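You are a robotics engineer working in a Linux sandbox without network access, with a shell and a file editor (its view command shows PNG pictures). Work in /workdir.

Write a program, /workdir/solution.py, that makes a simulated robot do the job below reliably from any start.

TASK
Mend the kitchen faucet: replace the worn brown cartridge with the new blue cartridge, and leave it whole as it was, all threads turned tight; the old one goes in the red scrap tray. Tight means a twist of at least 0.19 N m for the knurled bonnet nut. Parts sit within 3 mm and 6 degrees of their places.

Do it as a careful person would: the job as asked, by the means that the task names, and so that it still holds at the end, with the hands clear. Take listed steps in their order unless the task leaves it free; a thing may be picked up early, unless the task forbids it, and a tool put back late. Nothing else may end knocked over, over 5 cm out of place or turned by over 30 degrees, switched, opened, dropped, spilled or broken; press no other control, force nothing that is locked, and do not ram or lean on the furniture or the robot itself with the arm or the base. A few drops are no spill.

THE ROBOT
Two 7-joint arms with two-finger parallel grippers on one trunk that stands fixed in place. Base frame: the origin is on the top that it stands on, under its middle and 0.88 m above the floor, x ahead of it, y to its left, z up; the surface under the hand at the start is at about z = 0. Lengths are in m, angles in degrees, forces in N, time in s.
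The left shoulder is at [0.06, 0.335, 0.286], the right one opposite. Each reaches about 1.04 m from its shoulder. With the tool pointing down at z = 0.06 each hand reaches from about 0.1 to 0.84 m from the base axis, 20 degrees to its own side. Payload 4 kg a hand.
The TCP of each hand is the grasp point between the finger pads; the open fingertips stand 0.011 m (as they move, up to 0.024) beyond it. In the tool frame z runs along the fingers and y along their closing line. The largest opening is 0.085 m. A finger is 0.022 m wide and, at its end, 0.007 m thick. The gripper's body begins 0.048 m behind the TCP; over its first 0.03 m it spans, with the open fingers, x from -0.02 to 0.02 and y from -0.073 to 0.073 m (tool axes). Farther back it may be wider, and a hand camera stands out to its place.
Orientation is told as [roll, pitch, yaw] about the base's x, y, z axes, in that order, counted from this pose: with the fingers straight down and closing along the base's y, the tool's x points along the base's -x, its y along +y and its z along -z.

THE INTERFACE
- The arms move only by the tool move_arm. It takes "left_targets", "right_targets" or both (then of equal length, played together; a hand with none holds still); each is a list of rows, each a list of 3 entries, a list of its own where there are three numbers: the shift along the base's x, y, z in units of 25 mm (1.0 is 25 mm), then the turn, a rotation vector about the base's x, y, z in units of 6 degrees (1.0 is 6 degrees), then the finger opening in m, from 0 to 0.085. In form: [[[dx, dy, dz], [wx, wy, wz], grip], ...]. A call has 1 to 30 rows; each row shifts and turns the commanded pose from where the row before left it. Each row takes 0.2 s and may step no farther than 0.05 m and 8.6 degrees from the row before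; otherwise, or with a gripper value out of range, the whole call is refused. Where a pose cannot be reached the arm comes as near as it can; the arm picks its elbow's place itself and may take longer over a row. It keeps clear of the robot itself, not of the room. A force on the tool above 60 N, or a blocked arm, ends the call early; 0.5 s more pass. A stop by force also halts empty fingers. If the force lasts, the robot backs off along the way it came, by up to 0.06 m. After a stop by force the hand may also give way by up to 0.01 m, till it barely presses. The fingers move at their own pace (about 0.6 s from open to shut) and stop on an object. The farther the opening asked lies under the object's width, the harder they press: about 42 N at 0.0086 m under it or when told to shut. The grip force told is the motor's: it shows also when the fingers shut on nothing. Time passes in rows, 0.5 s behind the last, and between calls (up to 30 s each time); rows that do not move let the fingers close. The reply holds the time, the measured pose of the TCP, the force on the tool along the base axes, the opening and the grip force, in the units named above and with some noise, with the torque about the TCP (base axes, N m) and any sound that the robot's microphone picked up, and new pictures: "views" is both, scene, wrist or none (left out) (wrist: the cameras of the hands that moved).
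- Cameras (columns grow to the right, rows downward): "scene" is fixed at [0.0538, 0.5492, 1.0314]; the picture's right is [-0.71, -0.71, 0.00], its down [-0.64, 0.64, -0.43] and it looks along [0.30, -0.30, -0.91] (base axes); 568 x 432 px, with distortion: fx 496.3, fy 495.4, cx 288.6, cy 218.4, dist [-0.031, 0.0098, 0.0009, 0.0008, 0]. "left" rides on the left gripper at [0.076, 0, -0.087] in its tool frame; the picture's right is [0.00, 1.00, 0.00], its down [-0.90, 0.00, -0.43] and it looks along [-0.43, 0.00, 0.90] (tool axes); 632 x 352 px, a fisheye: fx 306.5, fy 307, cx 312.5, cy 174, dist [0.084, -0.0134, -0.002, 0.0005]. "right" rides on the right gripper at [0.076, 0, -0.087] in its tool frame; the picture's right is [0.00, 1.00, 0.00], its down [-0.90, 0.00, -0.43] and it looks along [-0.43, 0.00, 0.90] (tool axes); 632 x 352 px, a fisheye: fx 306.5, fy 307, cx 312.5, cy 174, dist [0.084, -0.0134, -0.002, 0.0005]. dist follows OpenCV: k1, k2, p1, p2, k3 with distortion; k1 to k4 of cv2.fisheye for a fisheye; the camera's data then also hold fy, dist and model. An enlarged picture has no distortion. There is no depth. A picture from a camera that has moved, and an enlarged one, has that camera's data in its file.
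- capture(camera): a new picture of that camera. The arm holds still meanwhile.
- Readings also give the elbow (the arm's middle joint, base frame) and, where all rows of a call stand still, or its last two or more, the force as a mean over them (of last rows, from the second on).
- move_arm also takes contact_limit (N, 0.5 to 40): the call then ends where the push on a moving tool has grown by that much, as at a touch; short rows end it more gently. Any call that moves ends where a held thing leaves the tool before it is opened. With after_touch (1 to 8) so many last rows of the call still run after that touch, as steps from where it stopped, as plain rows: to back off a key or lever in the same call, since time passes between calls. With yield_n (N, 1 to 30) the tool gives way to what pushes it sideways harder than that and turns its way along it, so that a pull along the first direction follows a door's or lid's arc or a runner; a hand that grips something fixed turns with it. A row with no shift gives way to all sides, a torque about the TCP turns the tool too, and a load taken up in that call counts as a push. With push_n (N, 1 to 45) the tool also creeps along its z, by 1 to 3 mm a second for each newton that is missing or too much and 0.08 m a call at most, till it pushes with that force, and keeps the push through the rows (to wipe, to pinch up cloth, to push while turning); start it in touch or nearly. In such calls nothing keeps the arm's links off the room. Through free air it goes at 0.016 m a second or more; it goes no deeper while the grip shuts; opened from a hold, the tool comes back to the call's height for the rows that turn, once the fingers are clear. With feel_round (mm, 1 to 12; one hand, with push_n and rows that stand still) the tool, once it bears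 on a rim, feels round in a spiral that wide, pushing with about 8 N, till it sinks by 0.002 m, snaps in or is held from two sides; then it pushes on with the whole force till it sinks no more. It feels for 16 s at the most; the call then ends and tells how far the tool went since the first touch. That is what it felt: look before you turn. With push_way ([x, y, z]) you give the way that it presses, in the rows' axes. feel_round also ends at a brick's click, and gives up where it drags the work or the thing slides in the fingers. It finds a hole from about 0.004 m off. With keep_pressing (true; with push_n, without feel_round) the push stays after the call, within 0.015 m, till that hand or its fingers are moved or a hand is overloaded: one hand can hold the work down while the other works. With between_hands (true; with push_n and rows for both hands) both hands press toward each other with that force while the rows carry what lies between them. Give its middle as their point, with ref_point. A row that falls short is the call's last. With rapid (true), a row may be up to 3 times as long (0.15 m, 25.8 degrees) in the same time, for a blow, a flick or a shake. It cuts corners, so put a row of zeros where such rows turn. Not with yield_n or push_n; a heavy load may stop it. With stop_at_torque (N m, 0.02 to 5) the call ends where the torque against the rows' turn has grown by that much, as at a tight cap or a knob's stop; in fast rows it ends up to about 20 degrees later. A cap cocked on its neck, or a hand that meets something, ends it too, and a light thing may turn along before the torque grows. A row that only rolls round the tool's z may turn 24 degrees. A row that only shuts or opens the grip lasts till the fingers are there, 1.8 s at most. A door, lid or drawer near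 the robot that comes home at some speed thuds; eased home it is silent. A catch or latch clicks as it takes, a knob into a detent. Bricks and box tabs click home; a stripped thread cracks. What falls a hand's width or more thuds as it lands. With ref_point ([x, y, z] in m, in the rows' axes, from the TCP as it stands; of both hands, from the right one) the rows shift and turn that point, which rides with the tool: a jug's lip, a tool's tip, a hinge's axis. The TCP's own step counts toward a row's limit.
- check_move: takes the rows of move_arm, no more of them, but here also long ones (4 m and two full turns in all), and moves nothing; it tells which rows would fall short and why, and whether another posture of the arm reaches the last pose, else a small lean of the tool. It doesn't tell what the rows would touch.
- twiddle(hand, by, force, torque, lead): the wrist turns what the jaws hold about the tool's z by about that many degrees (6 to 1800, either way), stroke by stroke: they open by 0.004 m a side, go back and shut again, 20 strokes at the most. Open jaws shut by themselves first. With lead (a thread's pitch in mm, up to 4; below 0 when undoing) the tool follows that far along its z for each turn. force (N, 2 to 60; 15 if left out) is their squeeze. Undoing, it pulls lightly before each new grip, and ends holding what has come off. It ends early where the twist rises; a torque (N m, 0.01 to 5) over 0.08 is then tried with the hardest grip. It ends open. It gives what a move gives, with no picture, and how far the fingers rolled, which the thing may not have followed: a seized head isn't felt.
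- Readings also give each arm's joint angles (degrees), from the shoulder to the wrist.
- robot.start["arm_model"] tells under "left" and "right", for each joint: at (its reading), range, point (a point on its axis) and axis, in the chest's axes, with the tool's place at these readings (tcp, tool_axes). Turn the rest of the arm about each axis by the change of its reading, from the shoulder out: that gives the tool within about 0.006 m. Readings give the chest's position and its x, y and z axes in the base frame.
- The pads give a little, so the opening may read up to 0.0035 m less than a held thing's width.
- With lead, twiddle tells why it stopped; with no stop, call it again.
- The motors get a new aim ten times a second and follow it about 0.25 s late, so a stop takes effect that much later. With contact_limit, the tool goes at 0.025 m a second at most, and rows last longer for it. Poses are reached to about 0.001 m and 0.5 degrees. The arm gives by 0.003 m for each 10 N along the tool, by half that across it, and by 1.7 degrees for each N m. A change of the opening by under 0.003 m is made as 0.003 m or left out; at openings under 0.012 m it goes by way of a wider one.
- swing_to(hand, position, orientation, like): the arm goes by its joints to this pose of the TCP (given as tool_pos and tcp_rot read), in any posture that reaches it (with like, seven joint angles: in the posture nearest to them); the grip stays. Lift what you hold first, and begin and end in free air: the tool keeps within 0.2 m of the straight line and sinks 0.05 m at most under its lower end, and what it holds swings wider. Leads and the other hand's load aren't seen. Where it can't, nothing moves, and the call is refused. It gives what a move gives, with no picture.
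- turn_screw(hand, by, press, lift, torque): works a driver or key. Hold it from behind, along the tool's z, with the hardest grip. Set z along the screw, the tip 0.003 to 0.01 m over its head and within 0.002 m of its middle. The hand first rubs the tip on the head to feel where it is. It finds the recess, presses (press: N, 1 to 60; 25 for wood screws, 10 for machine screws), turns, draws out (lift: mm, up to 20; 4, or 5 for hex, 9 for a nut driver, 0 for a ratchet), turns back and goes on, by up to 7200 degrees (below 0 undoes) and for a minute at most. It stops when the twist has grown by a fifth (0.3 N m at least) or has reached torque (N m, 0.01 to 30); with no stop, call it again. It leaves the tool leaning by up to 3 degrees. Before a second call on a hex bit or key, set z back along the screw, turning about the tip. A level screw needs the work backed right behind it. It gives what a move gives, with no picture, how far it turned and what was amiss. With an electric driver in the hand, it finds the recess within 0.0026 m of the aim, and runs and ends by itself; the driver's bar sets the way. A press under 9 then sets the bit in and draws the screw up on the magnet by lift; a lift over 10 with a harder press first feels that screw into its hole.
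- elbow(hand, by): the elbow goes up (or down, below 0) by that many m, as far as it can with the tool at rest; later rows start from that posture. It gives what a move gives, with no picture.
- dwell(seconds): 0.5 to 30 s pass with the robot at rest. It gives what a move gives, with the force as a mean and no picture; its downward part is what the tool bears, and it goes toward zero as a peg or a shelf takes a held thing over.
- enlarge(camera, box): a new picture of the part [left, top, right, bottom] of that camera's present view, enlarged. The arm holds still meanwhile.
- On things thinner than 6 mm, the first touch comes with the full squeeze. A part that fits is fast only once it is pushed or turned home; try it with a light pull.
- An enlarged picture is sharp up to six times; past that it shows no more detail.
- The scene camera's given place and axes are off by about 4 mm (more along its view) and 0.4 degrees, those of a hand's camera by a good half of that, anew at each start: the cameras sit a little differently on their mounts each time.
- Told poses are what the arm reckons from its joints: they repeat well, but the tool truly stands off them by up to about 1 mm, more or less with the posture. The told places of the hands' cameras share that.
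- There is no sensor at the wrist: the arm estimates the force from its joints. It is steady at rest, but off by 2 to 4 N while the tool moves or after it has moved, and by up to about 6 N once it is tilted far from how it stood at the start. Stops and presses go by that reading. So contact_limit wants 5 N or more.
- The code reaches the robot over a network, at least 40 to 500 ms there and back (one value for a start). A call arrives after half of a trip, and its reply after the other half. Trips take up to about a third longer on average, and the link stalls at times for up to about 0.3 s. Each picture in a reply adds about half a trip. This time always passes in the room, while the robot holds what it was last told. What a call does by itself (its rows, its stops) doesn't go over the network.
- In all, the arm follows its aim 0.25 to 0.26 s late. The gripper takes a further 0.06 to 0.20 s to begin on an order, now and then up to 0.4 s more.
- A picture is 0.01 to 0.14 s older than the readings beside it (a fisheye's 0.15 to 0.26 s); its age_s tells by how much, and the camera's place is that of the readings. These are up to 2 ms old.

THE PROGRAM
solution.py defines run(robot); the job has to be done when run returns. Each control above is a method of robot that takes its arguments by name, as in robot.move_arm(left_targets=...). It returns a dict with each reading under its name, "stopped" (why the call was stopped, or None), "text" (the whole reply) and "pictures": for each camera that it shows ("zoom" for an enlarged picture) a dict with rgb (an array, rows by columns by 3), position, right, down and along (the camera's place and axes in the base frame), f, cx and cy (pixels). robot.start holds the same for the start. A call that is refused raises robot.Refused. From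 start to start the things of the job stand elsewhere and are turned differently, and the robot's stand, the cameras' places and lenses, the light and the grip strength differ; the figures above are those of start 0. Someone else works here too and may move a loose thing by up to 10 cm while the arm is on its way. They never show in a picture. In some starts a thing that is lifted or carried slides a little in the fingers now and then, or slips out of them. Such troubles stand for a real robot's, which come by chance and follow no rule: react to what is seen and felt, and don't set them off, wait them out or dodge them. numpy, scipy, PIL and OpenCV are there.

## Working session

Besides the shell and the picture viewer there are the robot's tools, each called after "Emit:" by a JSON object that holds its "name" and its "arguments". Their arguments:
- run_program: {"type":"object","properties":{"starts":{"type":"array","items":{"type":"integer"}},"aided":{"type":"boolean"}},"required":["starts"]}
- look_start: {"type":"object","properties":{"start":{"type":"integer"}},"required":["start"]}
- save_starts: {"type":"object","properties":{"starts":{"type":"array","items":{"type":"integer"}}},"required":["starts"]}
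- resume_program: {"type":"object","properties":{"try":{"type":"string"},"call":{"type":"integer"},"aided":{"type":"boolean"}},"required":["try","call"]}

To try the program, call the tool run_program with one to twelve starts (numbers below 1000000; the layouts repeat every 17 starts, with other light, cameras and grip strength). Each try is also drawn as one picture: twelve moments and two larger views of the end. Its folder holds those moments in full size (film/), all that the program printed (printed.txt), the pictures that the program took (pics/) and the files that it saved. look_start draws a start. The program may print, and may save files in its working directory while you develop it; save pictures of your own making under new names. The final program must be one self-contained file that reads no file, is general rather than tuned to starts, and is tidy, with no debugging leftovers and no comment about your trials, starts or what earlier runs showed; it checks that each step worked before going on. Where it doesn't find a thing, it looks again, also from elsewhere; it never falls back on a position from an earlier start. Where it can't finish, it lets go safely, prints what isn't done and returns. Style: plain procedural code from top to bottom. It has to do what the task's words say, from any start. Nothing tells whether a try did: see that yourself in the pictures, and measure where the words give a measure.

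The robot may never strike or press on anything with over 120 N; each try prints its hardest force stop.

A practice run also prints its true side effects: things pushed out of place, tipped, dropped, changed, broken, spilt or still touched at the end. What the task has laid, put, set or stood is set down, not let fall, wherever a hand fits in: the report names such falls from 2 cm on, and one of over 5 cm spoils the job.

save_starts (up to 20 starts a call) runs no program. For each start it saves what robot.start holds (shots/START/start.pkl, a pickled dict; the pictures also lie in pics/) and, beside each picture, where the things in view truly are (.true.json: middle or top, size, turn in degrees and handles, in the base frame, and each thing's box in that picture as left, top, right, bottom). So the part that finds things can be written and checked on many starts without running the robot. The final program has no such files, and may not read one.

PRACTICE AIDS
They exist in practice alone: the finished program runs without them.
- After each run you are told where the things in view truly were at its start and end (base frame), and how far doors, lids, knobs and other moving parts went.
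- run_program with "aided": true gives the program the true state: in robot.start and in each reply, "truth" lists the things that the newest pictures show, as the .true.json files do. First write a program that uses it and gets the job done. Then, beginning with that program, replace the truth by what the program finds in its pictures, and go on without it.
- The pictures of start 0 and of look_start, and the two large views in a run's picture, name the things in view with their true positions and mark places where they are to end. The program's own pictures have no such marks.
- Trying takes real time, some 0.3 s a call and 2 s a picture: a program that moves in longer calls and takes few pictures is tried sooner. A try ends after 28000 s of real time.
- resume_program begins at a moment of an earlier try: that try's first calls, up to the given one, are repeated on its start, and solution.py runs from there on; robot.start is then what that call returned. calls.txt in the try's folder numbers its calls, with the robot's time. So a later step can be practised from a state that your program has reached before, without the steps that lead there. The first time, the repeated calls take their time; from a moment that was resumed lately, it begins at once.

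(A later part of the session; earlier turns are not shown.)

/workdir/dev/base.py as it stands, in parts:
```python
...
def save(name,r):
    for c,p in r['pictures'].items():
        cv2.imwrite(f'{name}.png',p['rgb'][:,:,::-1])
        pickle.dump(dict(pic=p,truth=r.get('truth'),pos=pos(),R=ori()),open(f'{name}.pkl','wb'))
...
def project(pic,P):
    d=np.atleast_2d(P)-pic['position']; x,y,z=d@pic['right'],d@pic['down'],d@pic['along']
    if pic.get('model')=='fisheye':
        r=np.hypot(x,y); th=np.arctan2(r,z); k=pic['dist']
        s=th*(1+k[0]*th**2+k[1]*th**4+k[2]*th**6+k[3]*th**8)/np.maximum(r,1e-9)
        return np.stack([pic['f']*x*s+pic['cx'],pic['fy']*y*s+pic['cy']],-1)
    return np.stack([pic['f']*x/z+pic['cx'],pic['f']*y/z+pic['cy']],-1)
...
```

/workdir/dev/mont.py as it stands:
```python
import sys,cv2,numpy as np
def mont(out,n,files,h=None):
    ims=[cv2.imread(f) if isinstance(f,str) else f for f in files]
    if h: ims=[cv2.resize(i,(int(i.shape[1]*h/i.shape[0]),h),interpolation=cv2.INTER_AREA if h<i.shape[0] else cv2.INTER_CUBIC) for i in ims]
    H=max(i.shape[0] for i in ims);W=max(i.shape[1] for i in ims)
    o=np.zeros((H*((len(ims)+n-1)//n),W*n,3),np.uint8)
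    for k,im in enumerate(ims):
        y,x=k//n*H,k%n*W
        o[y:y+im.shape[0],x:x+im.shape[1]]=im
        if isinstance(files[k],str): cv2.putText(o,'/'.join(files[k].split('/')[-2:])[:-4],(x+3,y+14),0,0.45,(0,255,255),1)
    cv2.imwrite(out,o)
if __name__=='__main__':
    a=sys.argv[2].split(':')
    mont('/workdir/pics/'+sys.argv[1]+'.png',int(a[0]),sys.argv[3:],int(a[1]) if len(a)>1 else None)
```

View /workdir/pics/a.png

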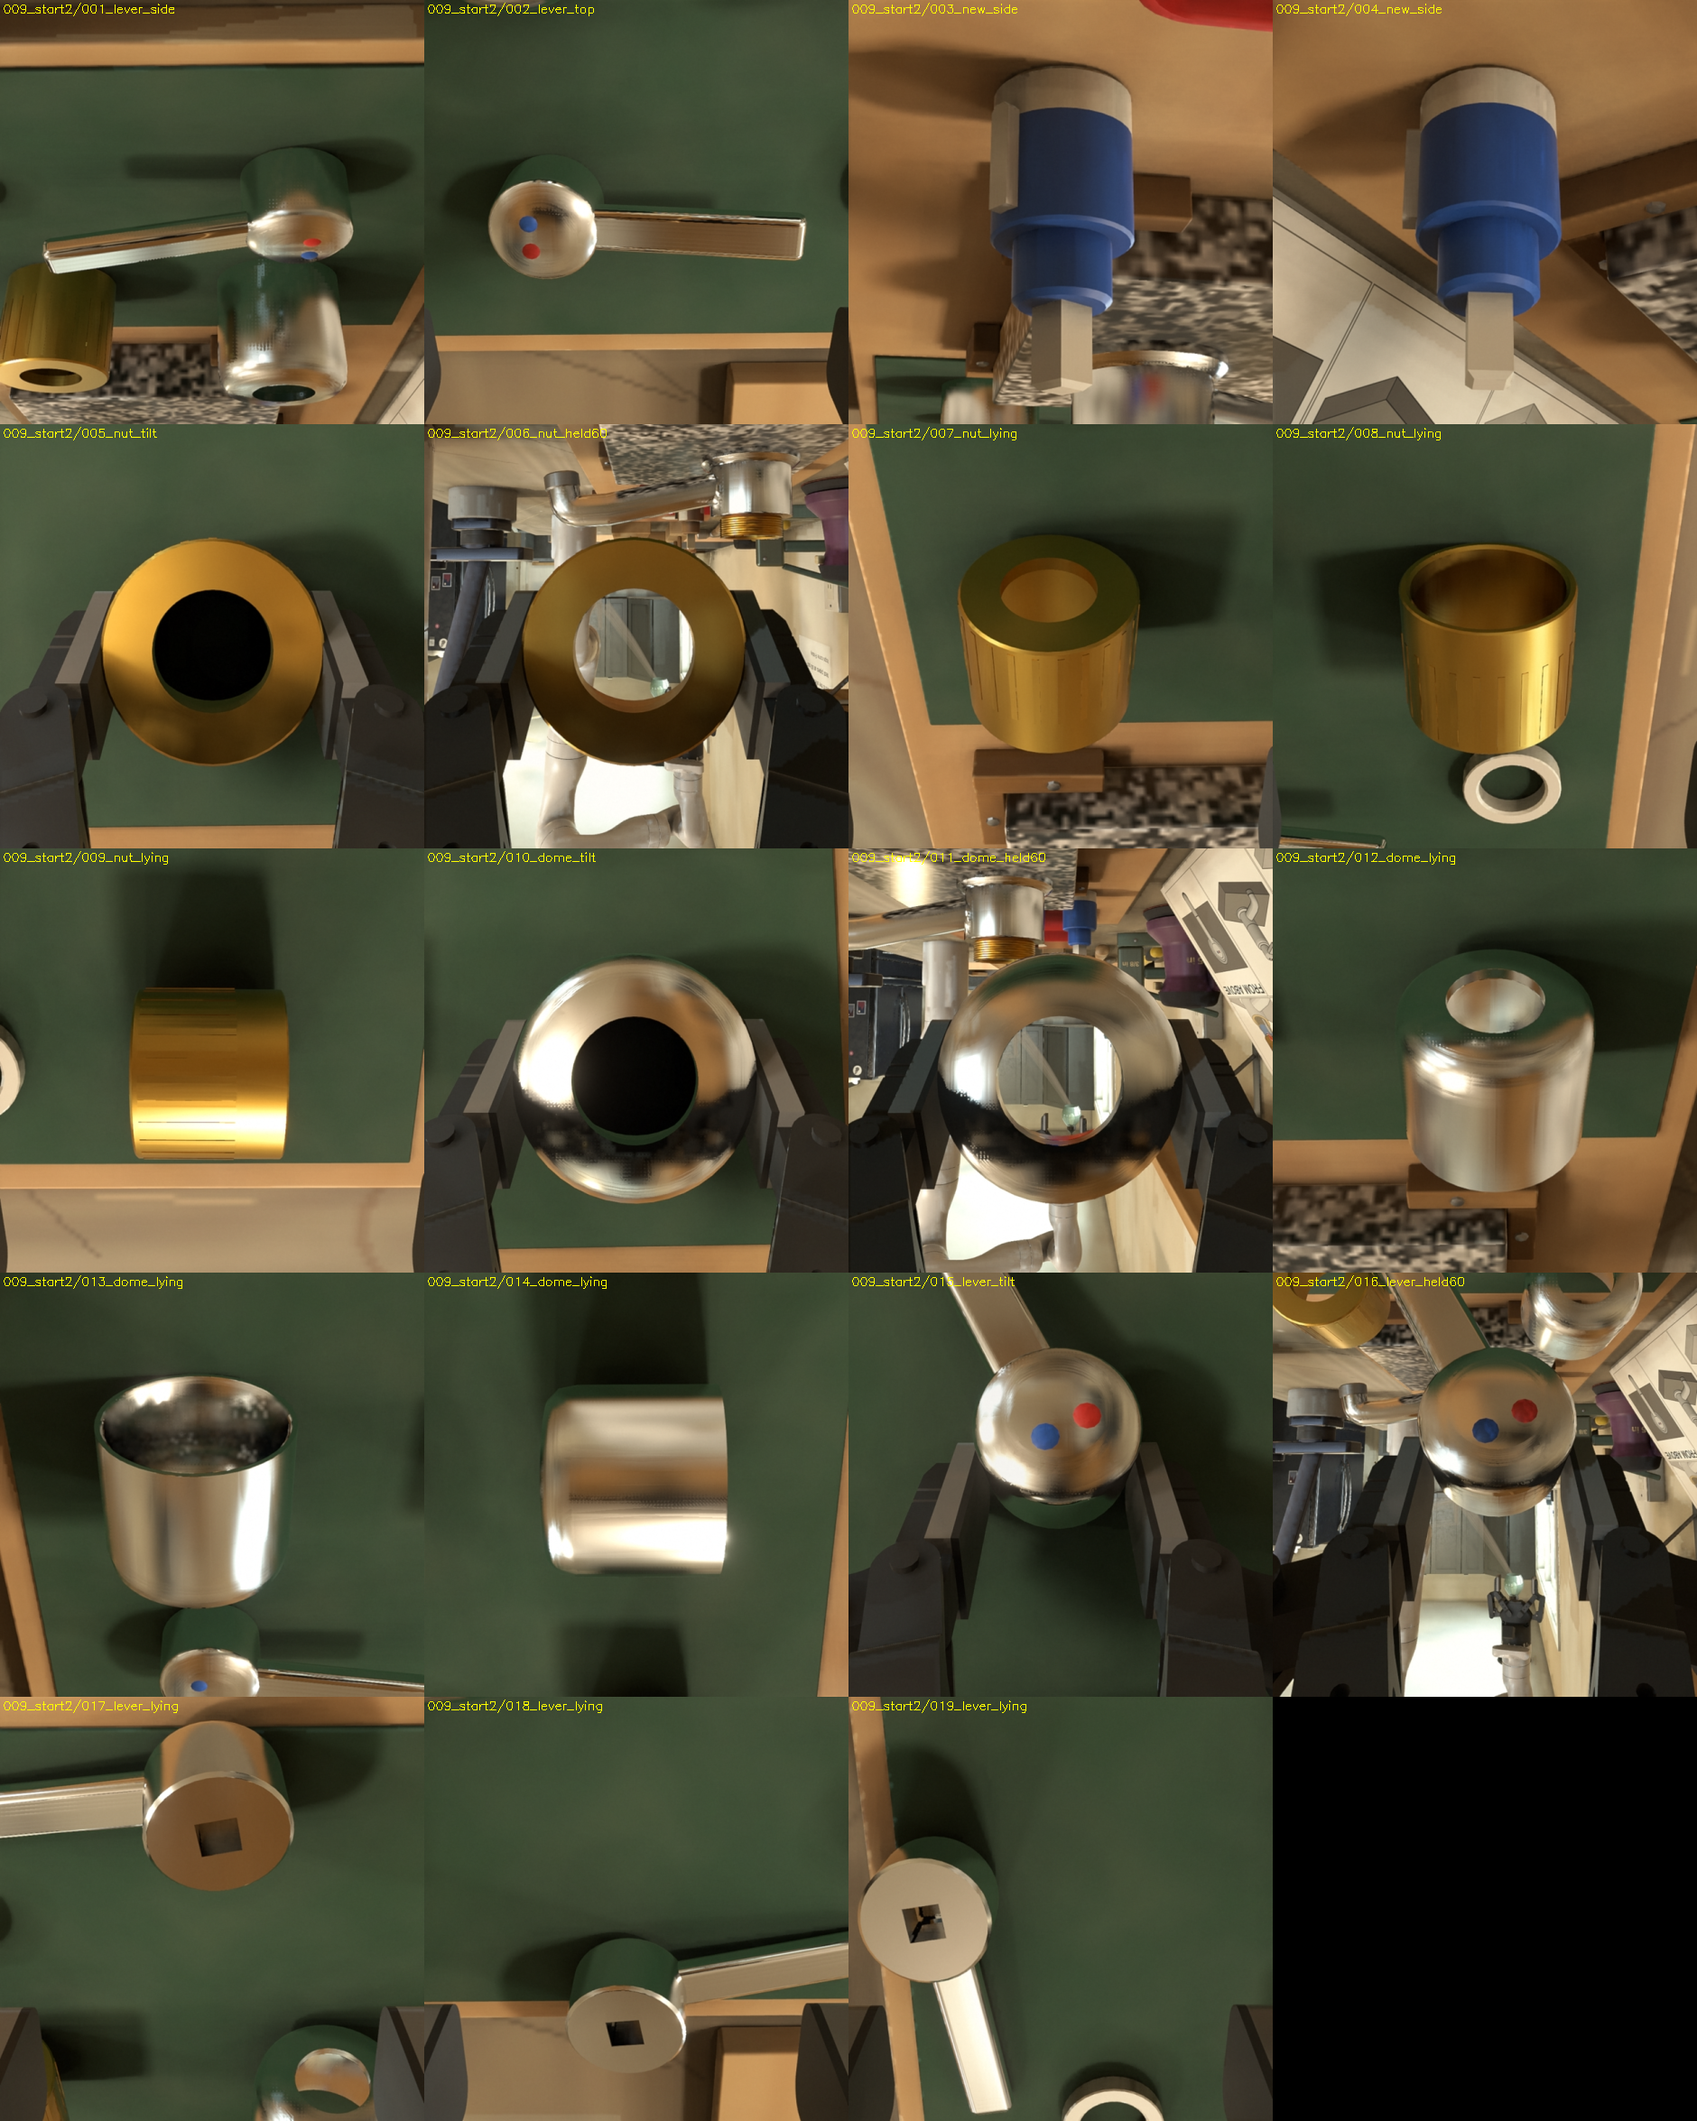

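```bash
cd /workdir; cat > dev/geo0.py <<'EOF'
import sys; sys.path.insert(0,'/workdir/dev')
import numpy as np, cv2, pickle, glob
from scipy.spatial.transform import Rotation as Rot
from scipy.optimize import least_squares
from base import project
def load(f): return pickle.load(open(f,'rb'))
def ray(p,u,v):
    d=p['along']+p['right']*(u-p['cx'])/p['f']+p['down']*(v-p['cy'])/p['f']; return d/np.linalg.norm(d)
def dots(p):
    im=cv2.GaussianBlur(p['rgb'].astype(np.float32),(0,0),1.5)+8
    r,g,b=im.transpose(2,0,1); out=[]
    for m in ((r/g>2.0)&(g/b<1.45)&(r>60),(b/r>1.15)&(b/g>1.1)):
        n,l,st,c=cv2.connectedComponentsWithStats(m.astype(np.uint8))
        i=1+np.argmax(st[1:,4]*(np.hypot(*(c[1:]-316).T)<200)); out.append((c[i],st[i,4]))
    return out
def corr(p,x):
    A=np.array([p['right'],p['down'],p['along']]).T; q=dict(p)
    q['position']=p['position']+A@x[:3]; q['right'],q['down'],q['along']=(A@Rot.from_rotvec(x[3:6]).as_matrix()).T
    return q
if __name__=='__main__':
  for d in sorted(glob.glob('/workdir/runs/00[78]_start*')):
    D=[load(f) for f in sorted(glob.glob(d+'/*_cal.pkl'))+glob.glob(d+'/*lever_seated.pkl')+glob.glob(d+'/00*lever_gripped.pkl')]
    T={t['name']:t for t in D[0]['truth']}; c=np.array(T['dome cover']['centre']); a=np.radians(T['dome cover']['yaw']+90)
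    obs=[dots(x['pic']) for x in D]
    def res(x):
        r=[x[:3]/0.002,x[3:6]/0.005,[(x[8]-.173)/.0005,(x[11]-.173)/.0005]]
        for d_,o in zip(D,obs):
            q=corr(d_['pic'],x); r.append((project(q,x[6:].reshape(2,3))-[o[0][0],o[1][0]]).ravel()/1.0)
        return np.concatenate(r)
    s=least_squares(res,np.r_[np.zeros(6),c,c],x_scale=1e-3); x=s.x
    Rz=Rot.from_rotvec([0,0,-a]).as_matrix()
    print(d[-11:],np.round(x[:3]*1e3,1),np.round(np.degrees(x[3:6]),2),np.round((x[6:].reshape(2,3)-c*[1,1,0])@Rz.T*1e3,1).tolist(),'rms',np.round(s.fun[8:].std(),2),[o[0][1] for o in obs],[o[1][1] for o in obs])
    np.save(d+'/cal.npy',x)
EOF
python3 dev/geo0.py; python3 dev/mont.py a 5:360 runs/008_start{0,4,5,7,9}/002_cal.png runs/008_start{0,4,5,7,9}/004_cal.png
```

```text
/007_start1 [ 1.5  3.5 -7.7] [0.3  0.67 0.44] [[3.7, 5.3, 172.5], [3.9, -5.1, 173.1]] rms 2.47 [np.int32(1386), np.int32(1312), np.int32(983), np.int32(890), np.int32(332)] [np.int32(1607), np.int32(1460), np.int32(1340), np.int32(898), np.int32(436)]
/007_start3 [ 1.9  4.1 -7.3] [ 0.63 -0.04 -0.04] [[4.7, 4.8, 172.5], [4.5, -5.2, 173.0]] rms 1.22 [np.int32(1427), np.int32(1327), np.int32(1506), np.int32(701), np.int32(194)] [np.int32(1557), np.int32(1571), np.int32(1411), np.int32(971), np.int32(523)]
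/008_start0 [-0.2  6.  -5.3] [ 0.36 -0.01  0.01] [[4.3, 5.4, 172.6], [4.5, -4.8, 173.0]] rms 1.27 [np.int32(1194), np.int32(1556), np.int32(1562), np.int32(968), np.int32(388)] [np.int32(1554), np.int32(1550), np.int32(1501), np.int32(947), np.int32(518)]
008_start15 [-2.1  2.8 -6.4] [ 0.13 -0.01  0.08] [[3.9, 5.5, 172.6], [3.9, -4.6, 172.9]] rms 0.89 [np.int32(1421), np.int32(1471), np.int32(1594), np.int32(885), np.int32(370)] [np.int32(1582), np.int32(1508), np.int32(1409), np.int32(922), np.int32(652)]
/008_start2 [ 1.2  3.5 -7.8] [0.56 0.15 0.06] [[3.7, 5.7, 172.3], [4.1, -4.6, 173.1]] rms 2.11 [np.int32(1064), np.int32(1374), np.int32(1385), np.int32(770), np.int32(150)] [np.int32(1515), np.int32(1576), np.int32(1438), np.int32(937), np.int32(393)]
/008_start4 [ 0.2  4.9 -3.2] [ 0.59  0.03 -0.  ] [[4.5, 5.1, 172.5], [4.6, -5.2, 173.2]] rms 1.53 [np.int32(1171), np.int32(1466), np.int32(1246), np.int32(786), np.int32(184)] [np.int32(1642), np.int32(1622), np.int32(1452), np.int32(993), np.int32(411)]
/008_start5 [ 1.5  3.6 -3.6] [0.27 0.13 0.01] [[4.0, 5.0, 172.7], [4.1, -5.3, 173.0]] rms 1.11 [np.int32(1231), np.int32(1483), np.int32(1682), np.int32(844), np.int32(216)] [np.int32(1572), np.int32(1644), np.int32(1490), np.int32(1006), np.int32(437)]
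/008_start7 [ 0.5  2.4 -6.6] [0.03 0.07 0.04] [[3.3, 4.8, 172.3], [4.2, -5.4, 173.2]] rms 1.27 [np.int32(397), np.int32(1144), np.int32(1011), np.int32(801), np.int32(180)] [np.int32(1477), np.int32(1446), np.int32(1344), np.int32(872), np.int32(487)]
/008_start8 [-2.2  3.9 -5.3] [ 0.28 -0.02  0.06] [[4.4, 5.6, 172.6], [4.3, -4.8, 173.0]] rms 1.15 [np.int32(1443), np.int32(1464), np.int32(1571), np.int32(801), np.int32(227)] [np.int32(1646), np.int32(1590), np.int32(1456), np.int32(977), np.int32(355)]
/008_start9 [-0.1  6.3 -8.3] [0.2  0.27 0.14] [[3.7, 5.1, 172.5], [3.6, -5.1, 172.9]] rms 0.88 [np.int32(1433), np.int32(1434), np.int32(1539), np.int32(831), np.int32(214)] [np.int32(1601), np.int32(1524), np.int32(1439), np.int32(931), np.int32(434)]
```

View /workdir/pics/a.png

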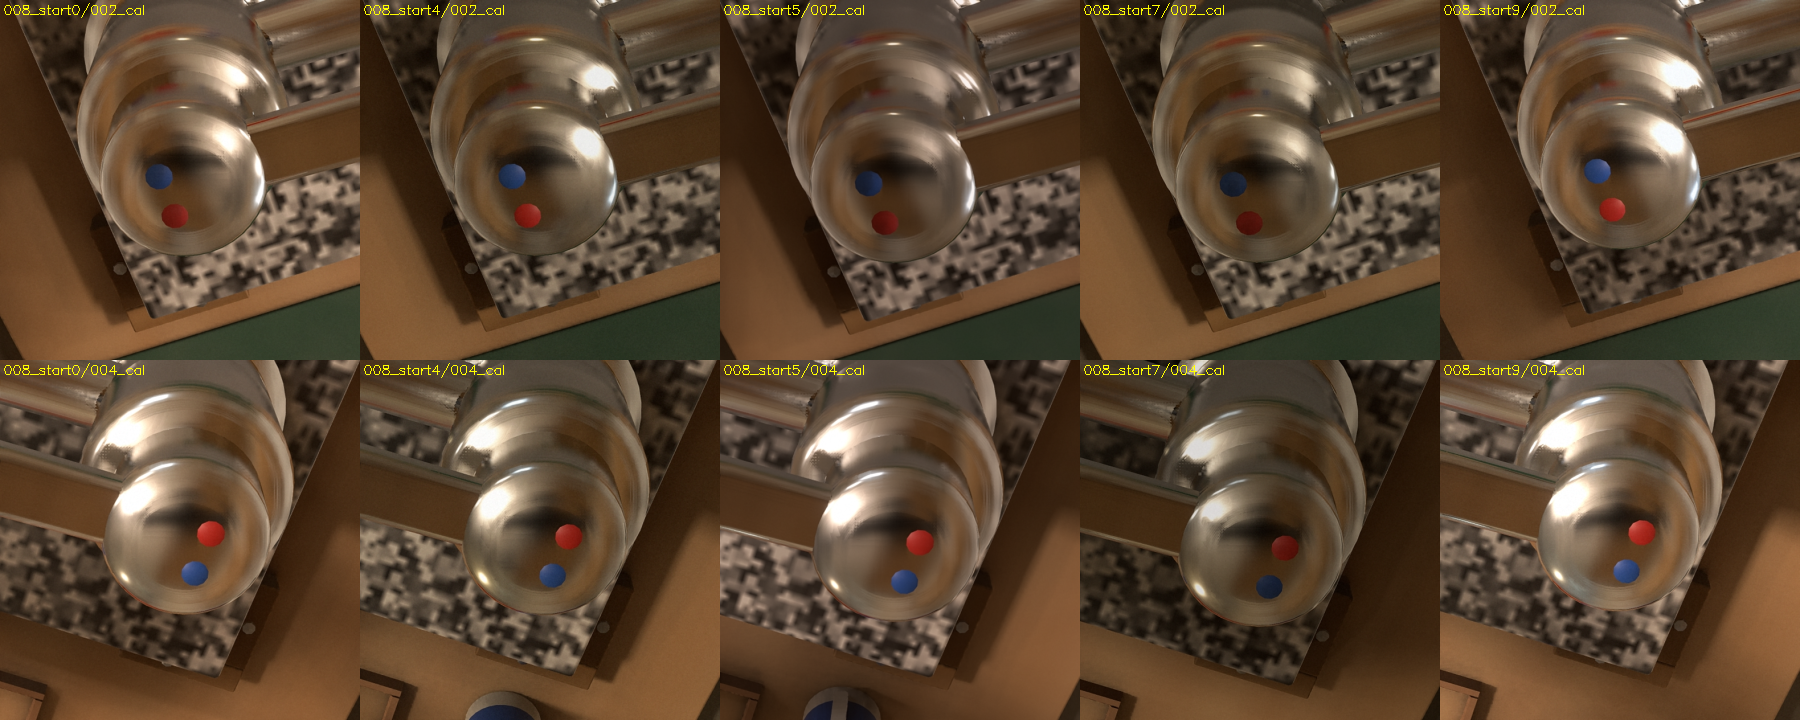

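```bash
cd /workdir; ls; ls dev runs; cat dev/base.py; cat dev/aided.py
```

```text
dev
pics
runs
shots
solution.py
start0
dev:
aided.py
base.py
e1.py
e2.py
e3.py
e4.py
e5.py
geo0.py
mont.py
p.sh

runs:
002_start1
003_start1
004_start1
005_start1
006_start1
007_start1
007_start3
008_start0
008_start15
008_start2
008_start4
008_start5
008_start7
008_start8
008_start9
009_start2
import numpy as np, cv2, pickle, json
from scipy.spatial.transform import Rotation as Rot
R0=np.diag([-1.,1.,-1.])
G={}
def rot(r,p,y): return Rot.from_euler('xyz',[r,p,y],degrees=True).as_matrix()@R0
def upd(r):
    G['last']=r
    for t in r.get('truth',[]) or []:
        G.setdefault('T',{})[t['name']]=t
    return r
def pos(): return np.array(G['last'][G['hand']+'_tool_pos'])
def ori(): return rot(*G['last'][G['hand']+'_tcp_rot'])
def rd(k): return G['last'][G['hand']+'_'+k]
def show(tag=''):
    r=G['last']
    print(tag,'t',r['clock'],'p',rd('tool_pos'),'r',rd('tcp_rot'),'F',rd('contact_force'),'M',rd('moment'),'w',rd('width'),'g',rd('grip_force'),'j',rd('joint angles'),'stop',r['stopped'])
    extra=[l for l in r['text'].split('\n') if not l.startswith(('left_','right_','clock','chest'))]
    if extra: print('    ',extra)
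def rows(rs,**kw):
    return upd(G['robot'].move_arm(**{G['hand']+'_targets':rs},**kw))
def row(d=(0,0,0),w=(0,0,0),g=None):
    if g is not None: G['grip']=g
    return [[float(x)/0.025 for x in d],[float(x)/6 for x in w],float(G['grip'])]
def go(p=None,R=None,g=None,step=0.03,turn=8,still=0,**kw):
    d=np.zeros(3) if p is None else np.array(p)-pos()
    w=np.zeros(3) if R is None else Rot.from_matrix(R@ori().T).as_rotvec(degrees=True)
    n=int(max(1,np.ceil(np.linalg.norm(d)/step),np.ceil(np.linalg.norm(w)/turn)))
    rs=[row(d/n,w/n,g)]*n+[row()]*still
    while rs:
        r=rows(rs[:30],**kw); rs=rs[30:]
        if r['stopped']: break
    return r
def save(name,r):
    for c,p in r['pictures'].items():
        cv2.imwrite(f'{name}.png',p['rgb'][:,:,::-1])
        pickle.dump(dict(pic=p,truth=r.get('truth'),pos=pos(),R=ori()),open(f'{name}.pkl','wb'))
def snap(name,box=None,cam=None):
    cam=cam or G['hand']
    r=G['robot'].capture(camera=cam) if box is None else G['robot'].enlarge(camera=cam,box=[int(b) for b in box])
    for t in r.get('truth',[]) or []: G.setdefault('T',{})[t['name']]=t
    if G['hand']+'_tool_pos' in r: G['last']=r
    save(name,r); return r
def lookpose(target,dist,az,tilt):
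    # camera looks at target, from direction az (deg, the way it looks), tilt from straight down
    R=rot(0,25.5-tilt,az)
    along=R@np.array([-0.43,0,0.903]); cam=np.array(target)-dist*along
    return cam-R@np.array([0.076,0,-0.087]),R
def init(robot,hand):
    G.update(robot=robot,hand=hand,grip=0.085); upd(robot.start)
def truth(*names):
    for n,t in G.get('T',{}).items():
        if any(k in n for k in ('cartridge','dome','lever h','nut','ring','washer','faucet','tray')) or n in names: print('   T',{k:v for k,v in t.items() if k!='box'})
def yawto(y):
    # turn about z the long way if needed: y is unwrapped, G['yaw'] tracks
    cur=G.get('yaw',0); R=ori()
    go(R=rot(0,0,cur)) if abs(R[2,2])<0.9995 else None
    n=int(np.ceil(abs(y-cur)/20))
    if n: rows([row(w=(0,0,(y-cur)/n))]*n)
    G['yaw']=y
def project(pic,P):
    d=np.atleast_2d(P)-pic['position']; x,y,z=d@pic['right'],d@pic['down'],d@pic['along']
    if pic.get('model')=='fisheye':
        r=np.hypot(x,y); th=np.arctan2(r,z); k=pic['dist']
        s=th*(1+k[0]*th**2+k[1]*th**4+k[2]*th**6+k[3]*th**8)/np.maximum(r,1e-9)
        return np.stack([pic['f']*x*s+pic['cx'],pic['fy']*y*s+pic['cy']],-1)
    return np.stack([pic['f']*x/z+pic['cx'],pic['f']*y/z+pic['cy']],-1)
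def campic():
    p=dict(G['robot'].start['pictures'].get(G['hand']) or dict(f=306.5,fy=307,cx=312.5,cy=174,dist=[0.084,-0.0134,-0.002,0.0005],model='fisheye')) if 'left' in G['robot'].start['pictures'] else dict(f=306.5,fy=307,cx=312.5,cy=174,dist=[0.084,-0.0134,-0.002,0.0005],model='fisheye')
    R=ori(); p.update(position=pos()+R@[0.076,0,-0.087],right=R@[0,1,0],down=R@[-0.902,0,-0.431],along=R@[-0.431,0,0.902])
    return p
def zoom(name,P,half):
    p=campic(); u,v=project(p,P)[0]; h=max(53,half*306/np.linalg.norm(np.array(P)-p['position']))
    h=min(h,175); u=np.clip(u,h,631-h); v=np.clip(v,h,351-h)
    return snap(name,(u-h,v-h,u+h,v+h))
EZ=np.array([0,0,1.])
NAMES=dict(lever='lever handle',dome='dome cover',nut='knurled bonnet nut',ring='pressure ring',old='worn brown cartridge',new='new blue cartridge')
WID=dict(lever=.038,dome=.056,nut=.05,ring=.037,old=.024,new=.024)
HGT=dict(lever=.035,dome=.049,nut=.042,ring=.008,old=.076,new=.076)
SEAT=dict(lever=.138,dome=.087,nut=.090,ring=.119,old=.079,new=.079)
TIP=dict(lever=.004,dome=.016,nut=.012,ring=.0012,old=.042,new=.042)
def reach(w): return 0.011+np.sqrt(.05715**2-(w/2-.0051)**2)-.0432
def wrap(a): return (a+180)%360-180
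def bearing(p):
    s=1 if G['hand']=='left' else -1
    return np.degrees(np.arctan2(p[1]-s*.335,p[0]-.06))
def yaw(): return rd('tcp_rot')[2]
def goy(p,y,g=None):
    s=-1 if G['hand']=='left' else 1
    j=rd('joint angles')[6]; b=bearing(p)-bearing(pos())
    d=min((wrap(y-yaw())+k for k in (-360,0,360)),key=lambda d:abs(j+s*(d-b)))
    if abs(d)>30:
        n=int(np.ceil(abs(d)/22)); rows([row(w=(0,0,d/n),g=g)]*n)
    r=go(p,rot(0,0,y),g,step=0.025)
    if np.linalg.norm(pos()-p)>0.003 or r['stopped']: show('SHORT %s'%np.round(p,3))
def fine(p,y):
    for i in range(3):
        if np.linalg.norm((pos()-p)[:2])<0.00025 and abs(wrap(y-yaw()))<0.3: break
        go(p,rot(0,0,y))
N=[0]
def pic(tag,P=None,half=0.05):
    N[0]+=1; name='%03d_%s'%(N[0],tag)
    r=snap(name) if P is None else zoom(name,P,half)
    return {t['name']:t for t in r.get('truth',[])}
def where(k,T=None):
    t=(T or G['T']).get(NAMES[k]) or G['T'][NAMES[k]]
    c=np.array(t['centre']); y=np.radians(t['yaw']+90); f=np.array([np.cos(y),np.sin(y),0])
    if k=='lever': c=c+f*0.0335
    if k in('old','new'): c=c+f*0.0017
    c[2]-=HGT[k]/2
    return c,t['yaw']+90,t['tilt']
def held(k,tag):
    T=pic(k+'_'+tag,pos()-EZ*0.02,0.055)
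    c,y,tilt=where(k,T); d=ori().T@(c-pos())
    print('HELD',k,tag,np.round(d*1000,1),'yaw',round(wrap(y-yaw()),1),'tilt',tilt,'w',rd('width'),'t',G['last']['clock'], 'slip' if G['last']['stopped'] else '')
    return c,y,tilt
class Lost(Exception): pass
def check(k):
    if rd('width')<WID[k]-0.006 or 'le' in (G['last']['stopped'] or '').replace('left hand',''):
        show('LOST '+k); pic('lost'); G['robot'].dwell(seconds=2); go(pos()+EZ*0.05); pic('lost'); snap('lost_scene',cam='scene'); truth(); print('LOSTAT',G['T'][NAMES[k]]); raise Lost()
def gz(k): return TIP[k]+reach(WID[k])
def setdown(k,m,y,z):
    goy(np.r_[m[:2],pos()[2]],y); check(k)
    go(np.r_[m[:2],z+gz(k)+0.02]); check(k); held(k,'low')
    go(np.r_[m[:2],z+gz(k)-0.008],step=0.004,contact_limit=6); show('set '+k)
    rows([row(g=WID[k]+0.02)]); go(np.r_[m[:2],0.2]); pic(k+'_laid',np.r_[m[:2],z+HGT[k]/2])
def job(robot):
    init(robot,'left')
    c,a,_=where('dome'); c[2]=0
    hand='left' if c[1]>0 else 'right'; s=1 if hand=='left' else -1
    G['hand']='right' if s>0 else 'left'
    p=pos(); go([0.3,-s*0.5,0.42],rot(0,0,yaw()+bearing([0.3,-s*0.5])-bearing(p)),step=0.04); show('parked')
    G['hand']=hand
    ex=np.array([np.cos(np.radians(a)),np.sin(np.radians(a)),0]); ey=np.array([-ex[1],ex[0],0]); Y=a+180
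    go(c-ex*0.02+EZ*0.27,rot(0,0,yaw()+bearing(c)-bearing(pos()))); goy(c-ex*0.02+EZ*0.26,Y); show('above'); pic('over')
    for dy in (-110,0,110):
        goy(c+EZ*0.25,Y+dy); pic('cal',c+EZ*0.16,0.04); show('cal')
    spots=dict(lever=c+ex*0.04+ey*0.29,dome=c+ex*0.04+ey*0.19,nut=c-ex*0.06+ey*0.19,ring=c-ex*0.09+ey*0.28)
    for k in ('lever','dome','nut','ring','old'):
        goy(c+EZ*0.22,Y,WID[k]+0.02); pic(k+'_seated',c+EZ*(SEAT[k]+HGT[k]/2))
        p=c+EZ*(SEAT[k]+gz(k)); go(p+EZ*0.015); fine(p,Y); go(p)
        if k=='nut':
            r=upd(robot.twiddle(hand=hand,by=-1800,force=30,torque=1.5,lead=-1.5)); show('tw'); G['grip']=0
            if rd('width')>0.052:
                r=upd(robot.twiddle(hand=hand,by=-720,force=30,torque=1.5,lead=-1.5)); show('tw')
        else: rows([row(g=0)]); show('grip '+k)
        held(k,'gripped')
        up=0.165-SEAT[k] if k!='old' else 0.035
        rows([row((0,0,0.004))]*5+[row((0,0,(up-0.02)/5))]*5); show('up '+k); check(k); held(k,'up')
        if k=='old':
            t=G['T']['red scrap tray']; m=np.array(t.get('centre',t.get('top'))); setdown(k,m,Y,0.019)
        else: setdown(k,spots[k],Y,0.017)
    for k in ('new','ring','nut','dome','lever'):
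        goy(c+EZ*0.25,Y); pic('board')
        for attempt in range(4):
            m,y,tilt=where(k); yy=Y
            if k=='new':
                yy=a+90 if (m-c)@ex>0.04 and (m-c)@ey>-0.06 else (a-90 if (m-c)@ex>0.04 else Y)
                if (m-c)@ex>0.04 and (m-c)@ey>-0.06: yy=a-90
            if k=='lever': yy=y+180
            goy(np.r_[m[:2],0.2],yy,WID[k]+0.025); pic(k+'_over'); T=pic(k+'_loose',m+EZ*HGT[k]/2)
            m2,y,tilt=where(k,T)
            if np.linalg.norm(m2-m)>0.004: print('MOVED',k,m,m2); continue
            p=m+EZ*gz(k); go(p+EZ*0.04); T=pic(k+'_near',m+EZ*HGT[k]/2); m2,y,tilt=where(k,T)
            if np.linalg.norm(m2-m)>0.004: print('MOVED near',k,m,m2); go(np.r_[m[:2],0.2]); continue
            fine(p+EZ*0.01,yy); go(p); T=pic(k+'_between',m+EZ*HGT[k]/2); m2,y,tilt=where(k,T)
            if np.linalg.norm(m2-m)>0.004: print('MOVED between',k,m,m2); go(np.r_[m[:2],0.2]); continue
            break
        rows([row(g=0)]); show('grip '+k); held(k,'gripped')
        zc=(0.165 if k!='new' else 0.112)+gz(k)
        go(np.r_[pos()[:2],zc],step=0.02); check(k); m,y,tilt=held(k,'up')
        yy=yaw()+a-y if k in('new','lever') else Y
        goy(c+EZ*zc,yy); check(k); m,y,tilt=held(k,'over')
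        if k in('new','lever'): yy=yaw()+wrap(a-y)
        off=pos()-m
        fine(c+EZ*zc+off*[1,1,0],yy); pic(k+'_aim',pos()-EZ*0.06,0.06)
        z=SEAT[k]+off[2]+(0.005 if k=='nut' else 0)
        r=go(np.r_[pos()[:2],z-0.004],step=0.005,contact_limit=8); show('in '+k); print('GAP',k,round((pos()[2]-z)*1000,1)); held(k,'in')
        if k=='lever':
            for f in (25,35,45):
                r=rows([row()]*12,push_n=f); show('push'); print('GAP',k,f,round((pos()[2]-z)*1000,1),pic('pushed',pos()-EZ*0.02,0.055).get(NAMES[k]))
        if k=='nut':
            for i in range(2):
                r=upd(robot.twiddle(hand=hand,by=1800,force=30,torque=0.4,lead=1.5)); show('tw'); G['grip']=0.075
                print(pic('nut_turned',c+EZ*0.12).get(NAMES[k]))
                if r['stopped']: break
        rows([row(g=min(0.085,WID[k]+0.02))]); go(np.r_[pos()[:2],0.22]); T=pic(k+'_fitted',c+EZ*(SEAT[k]+HGT[k]/2))
        m,y,tilt=where(k,T); print('FITTED',k,np.round((m-c-EZ*SEAT[k])*1000,1),wrap(y-a),tilt)
    go(np.r_[pos()[:2],0.3])
def run(robot):
    import sys
    out=sys.stdout; sys.stdout=open('log.txt','w')
    try: job(robot)
    except Lost: pass
    finally: sys.stdout.close(); sys.stdout=out
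    print(''.join(l[:100]+'\n' for l in open('log.txt').read().split('\n') if l.startswith(('LOST','MOVED','SHORT','NOT'))))
```

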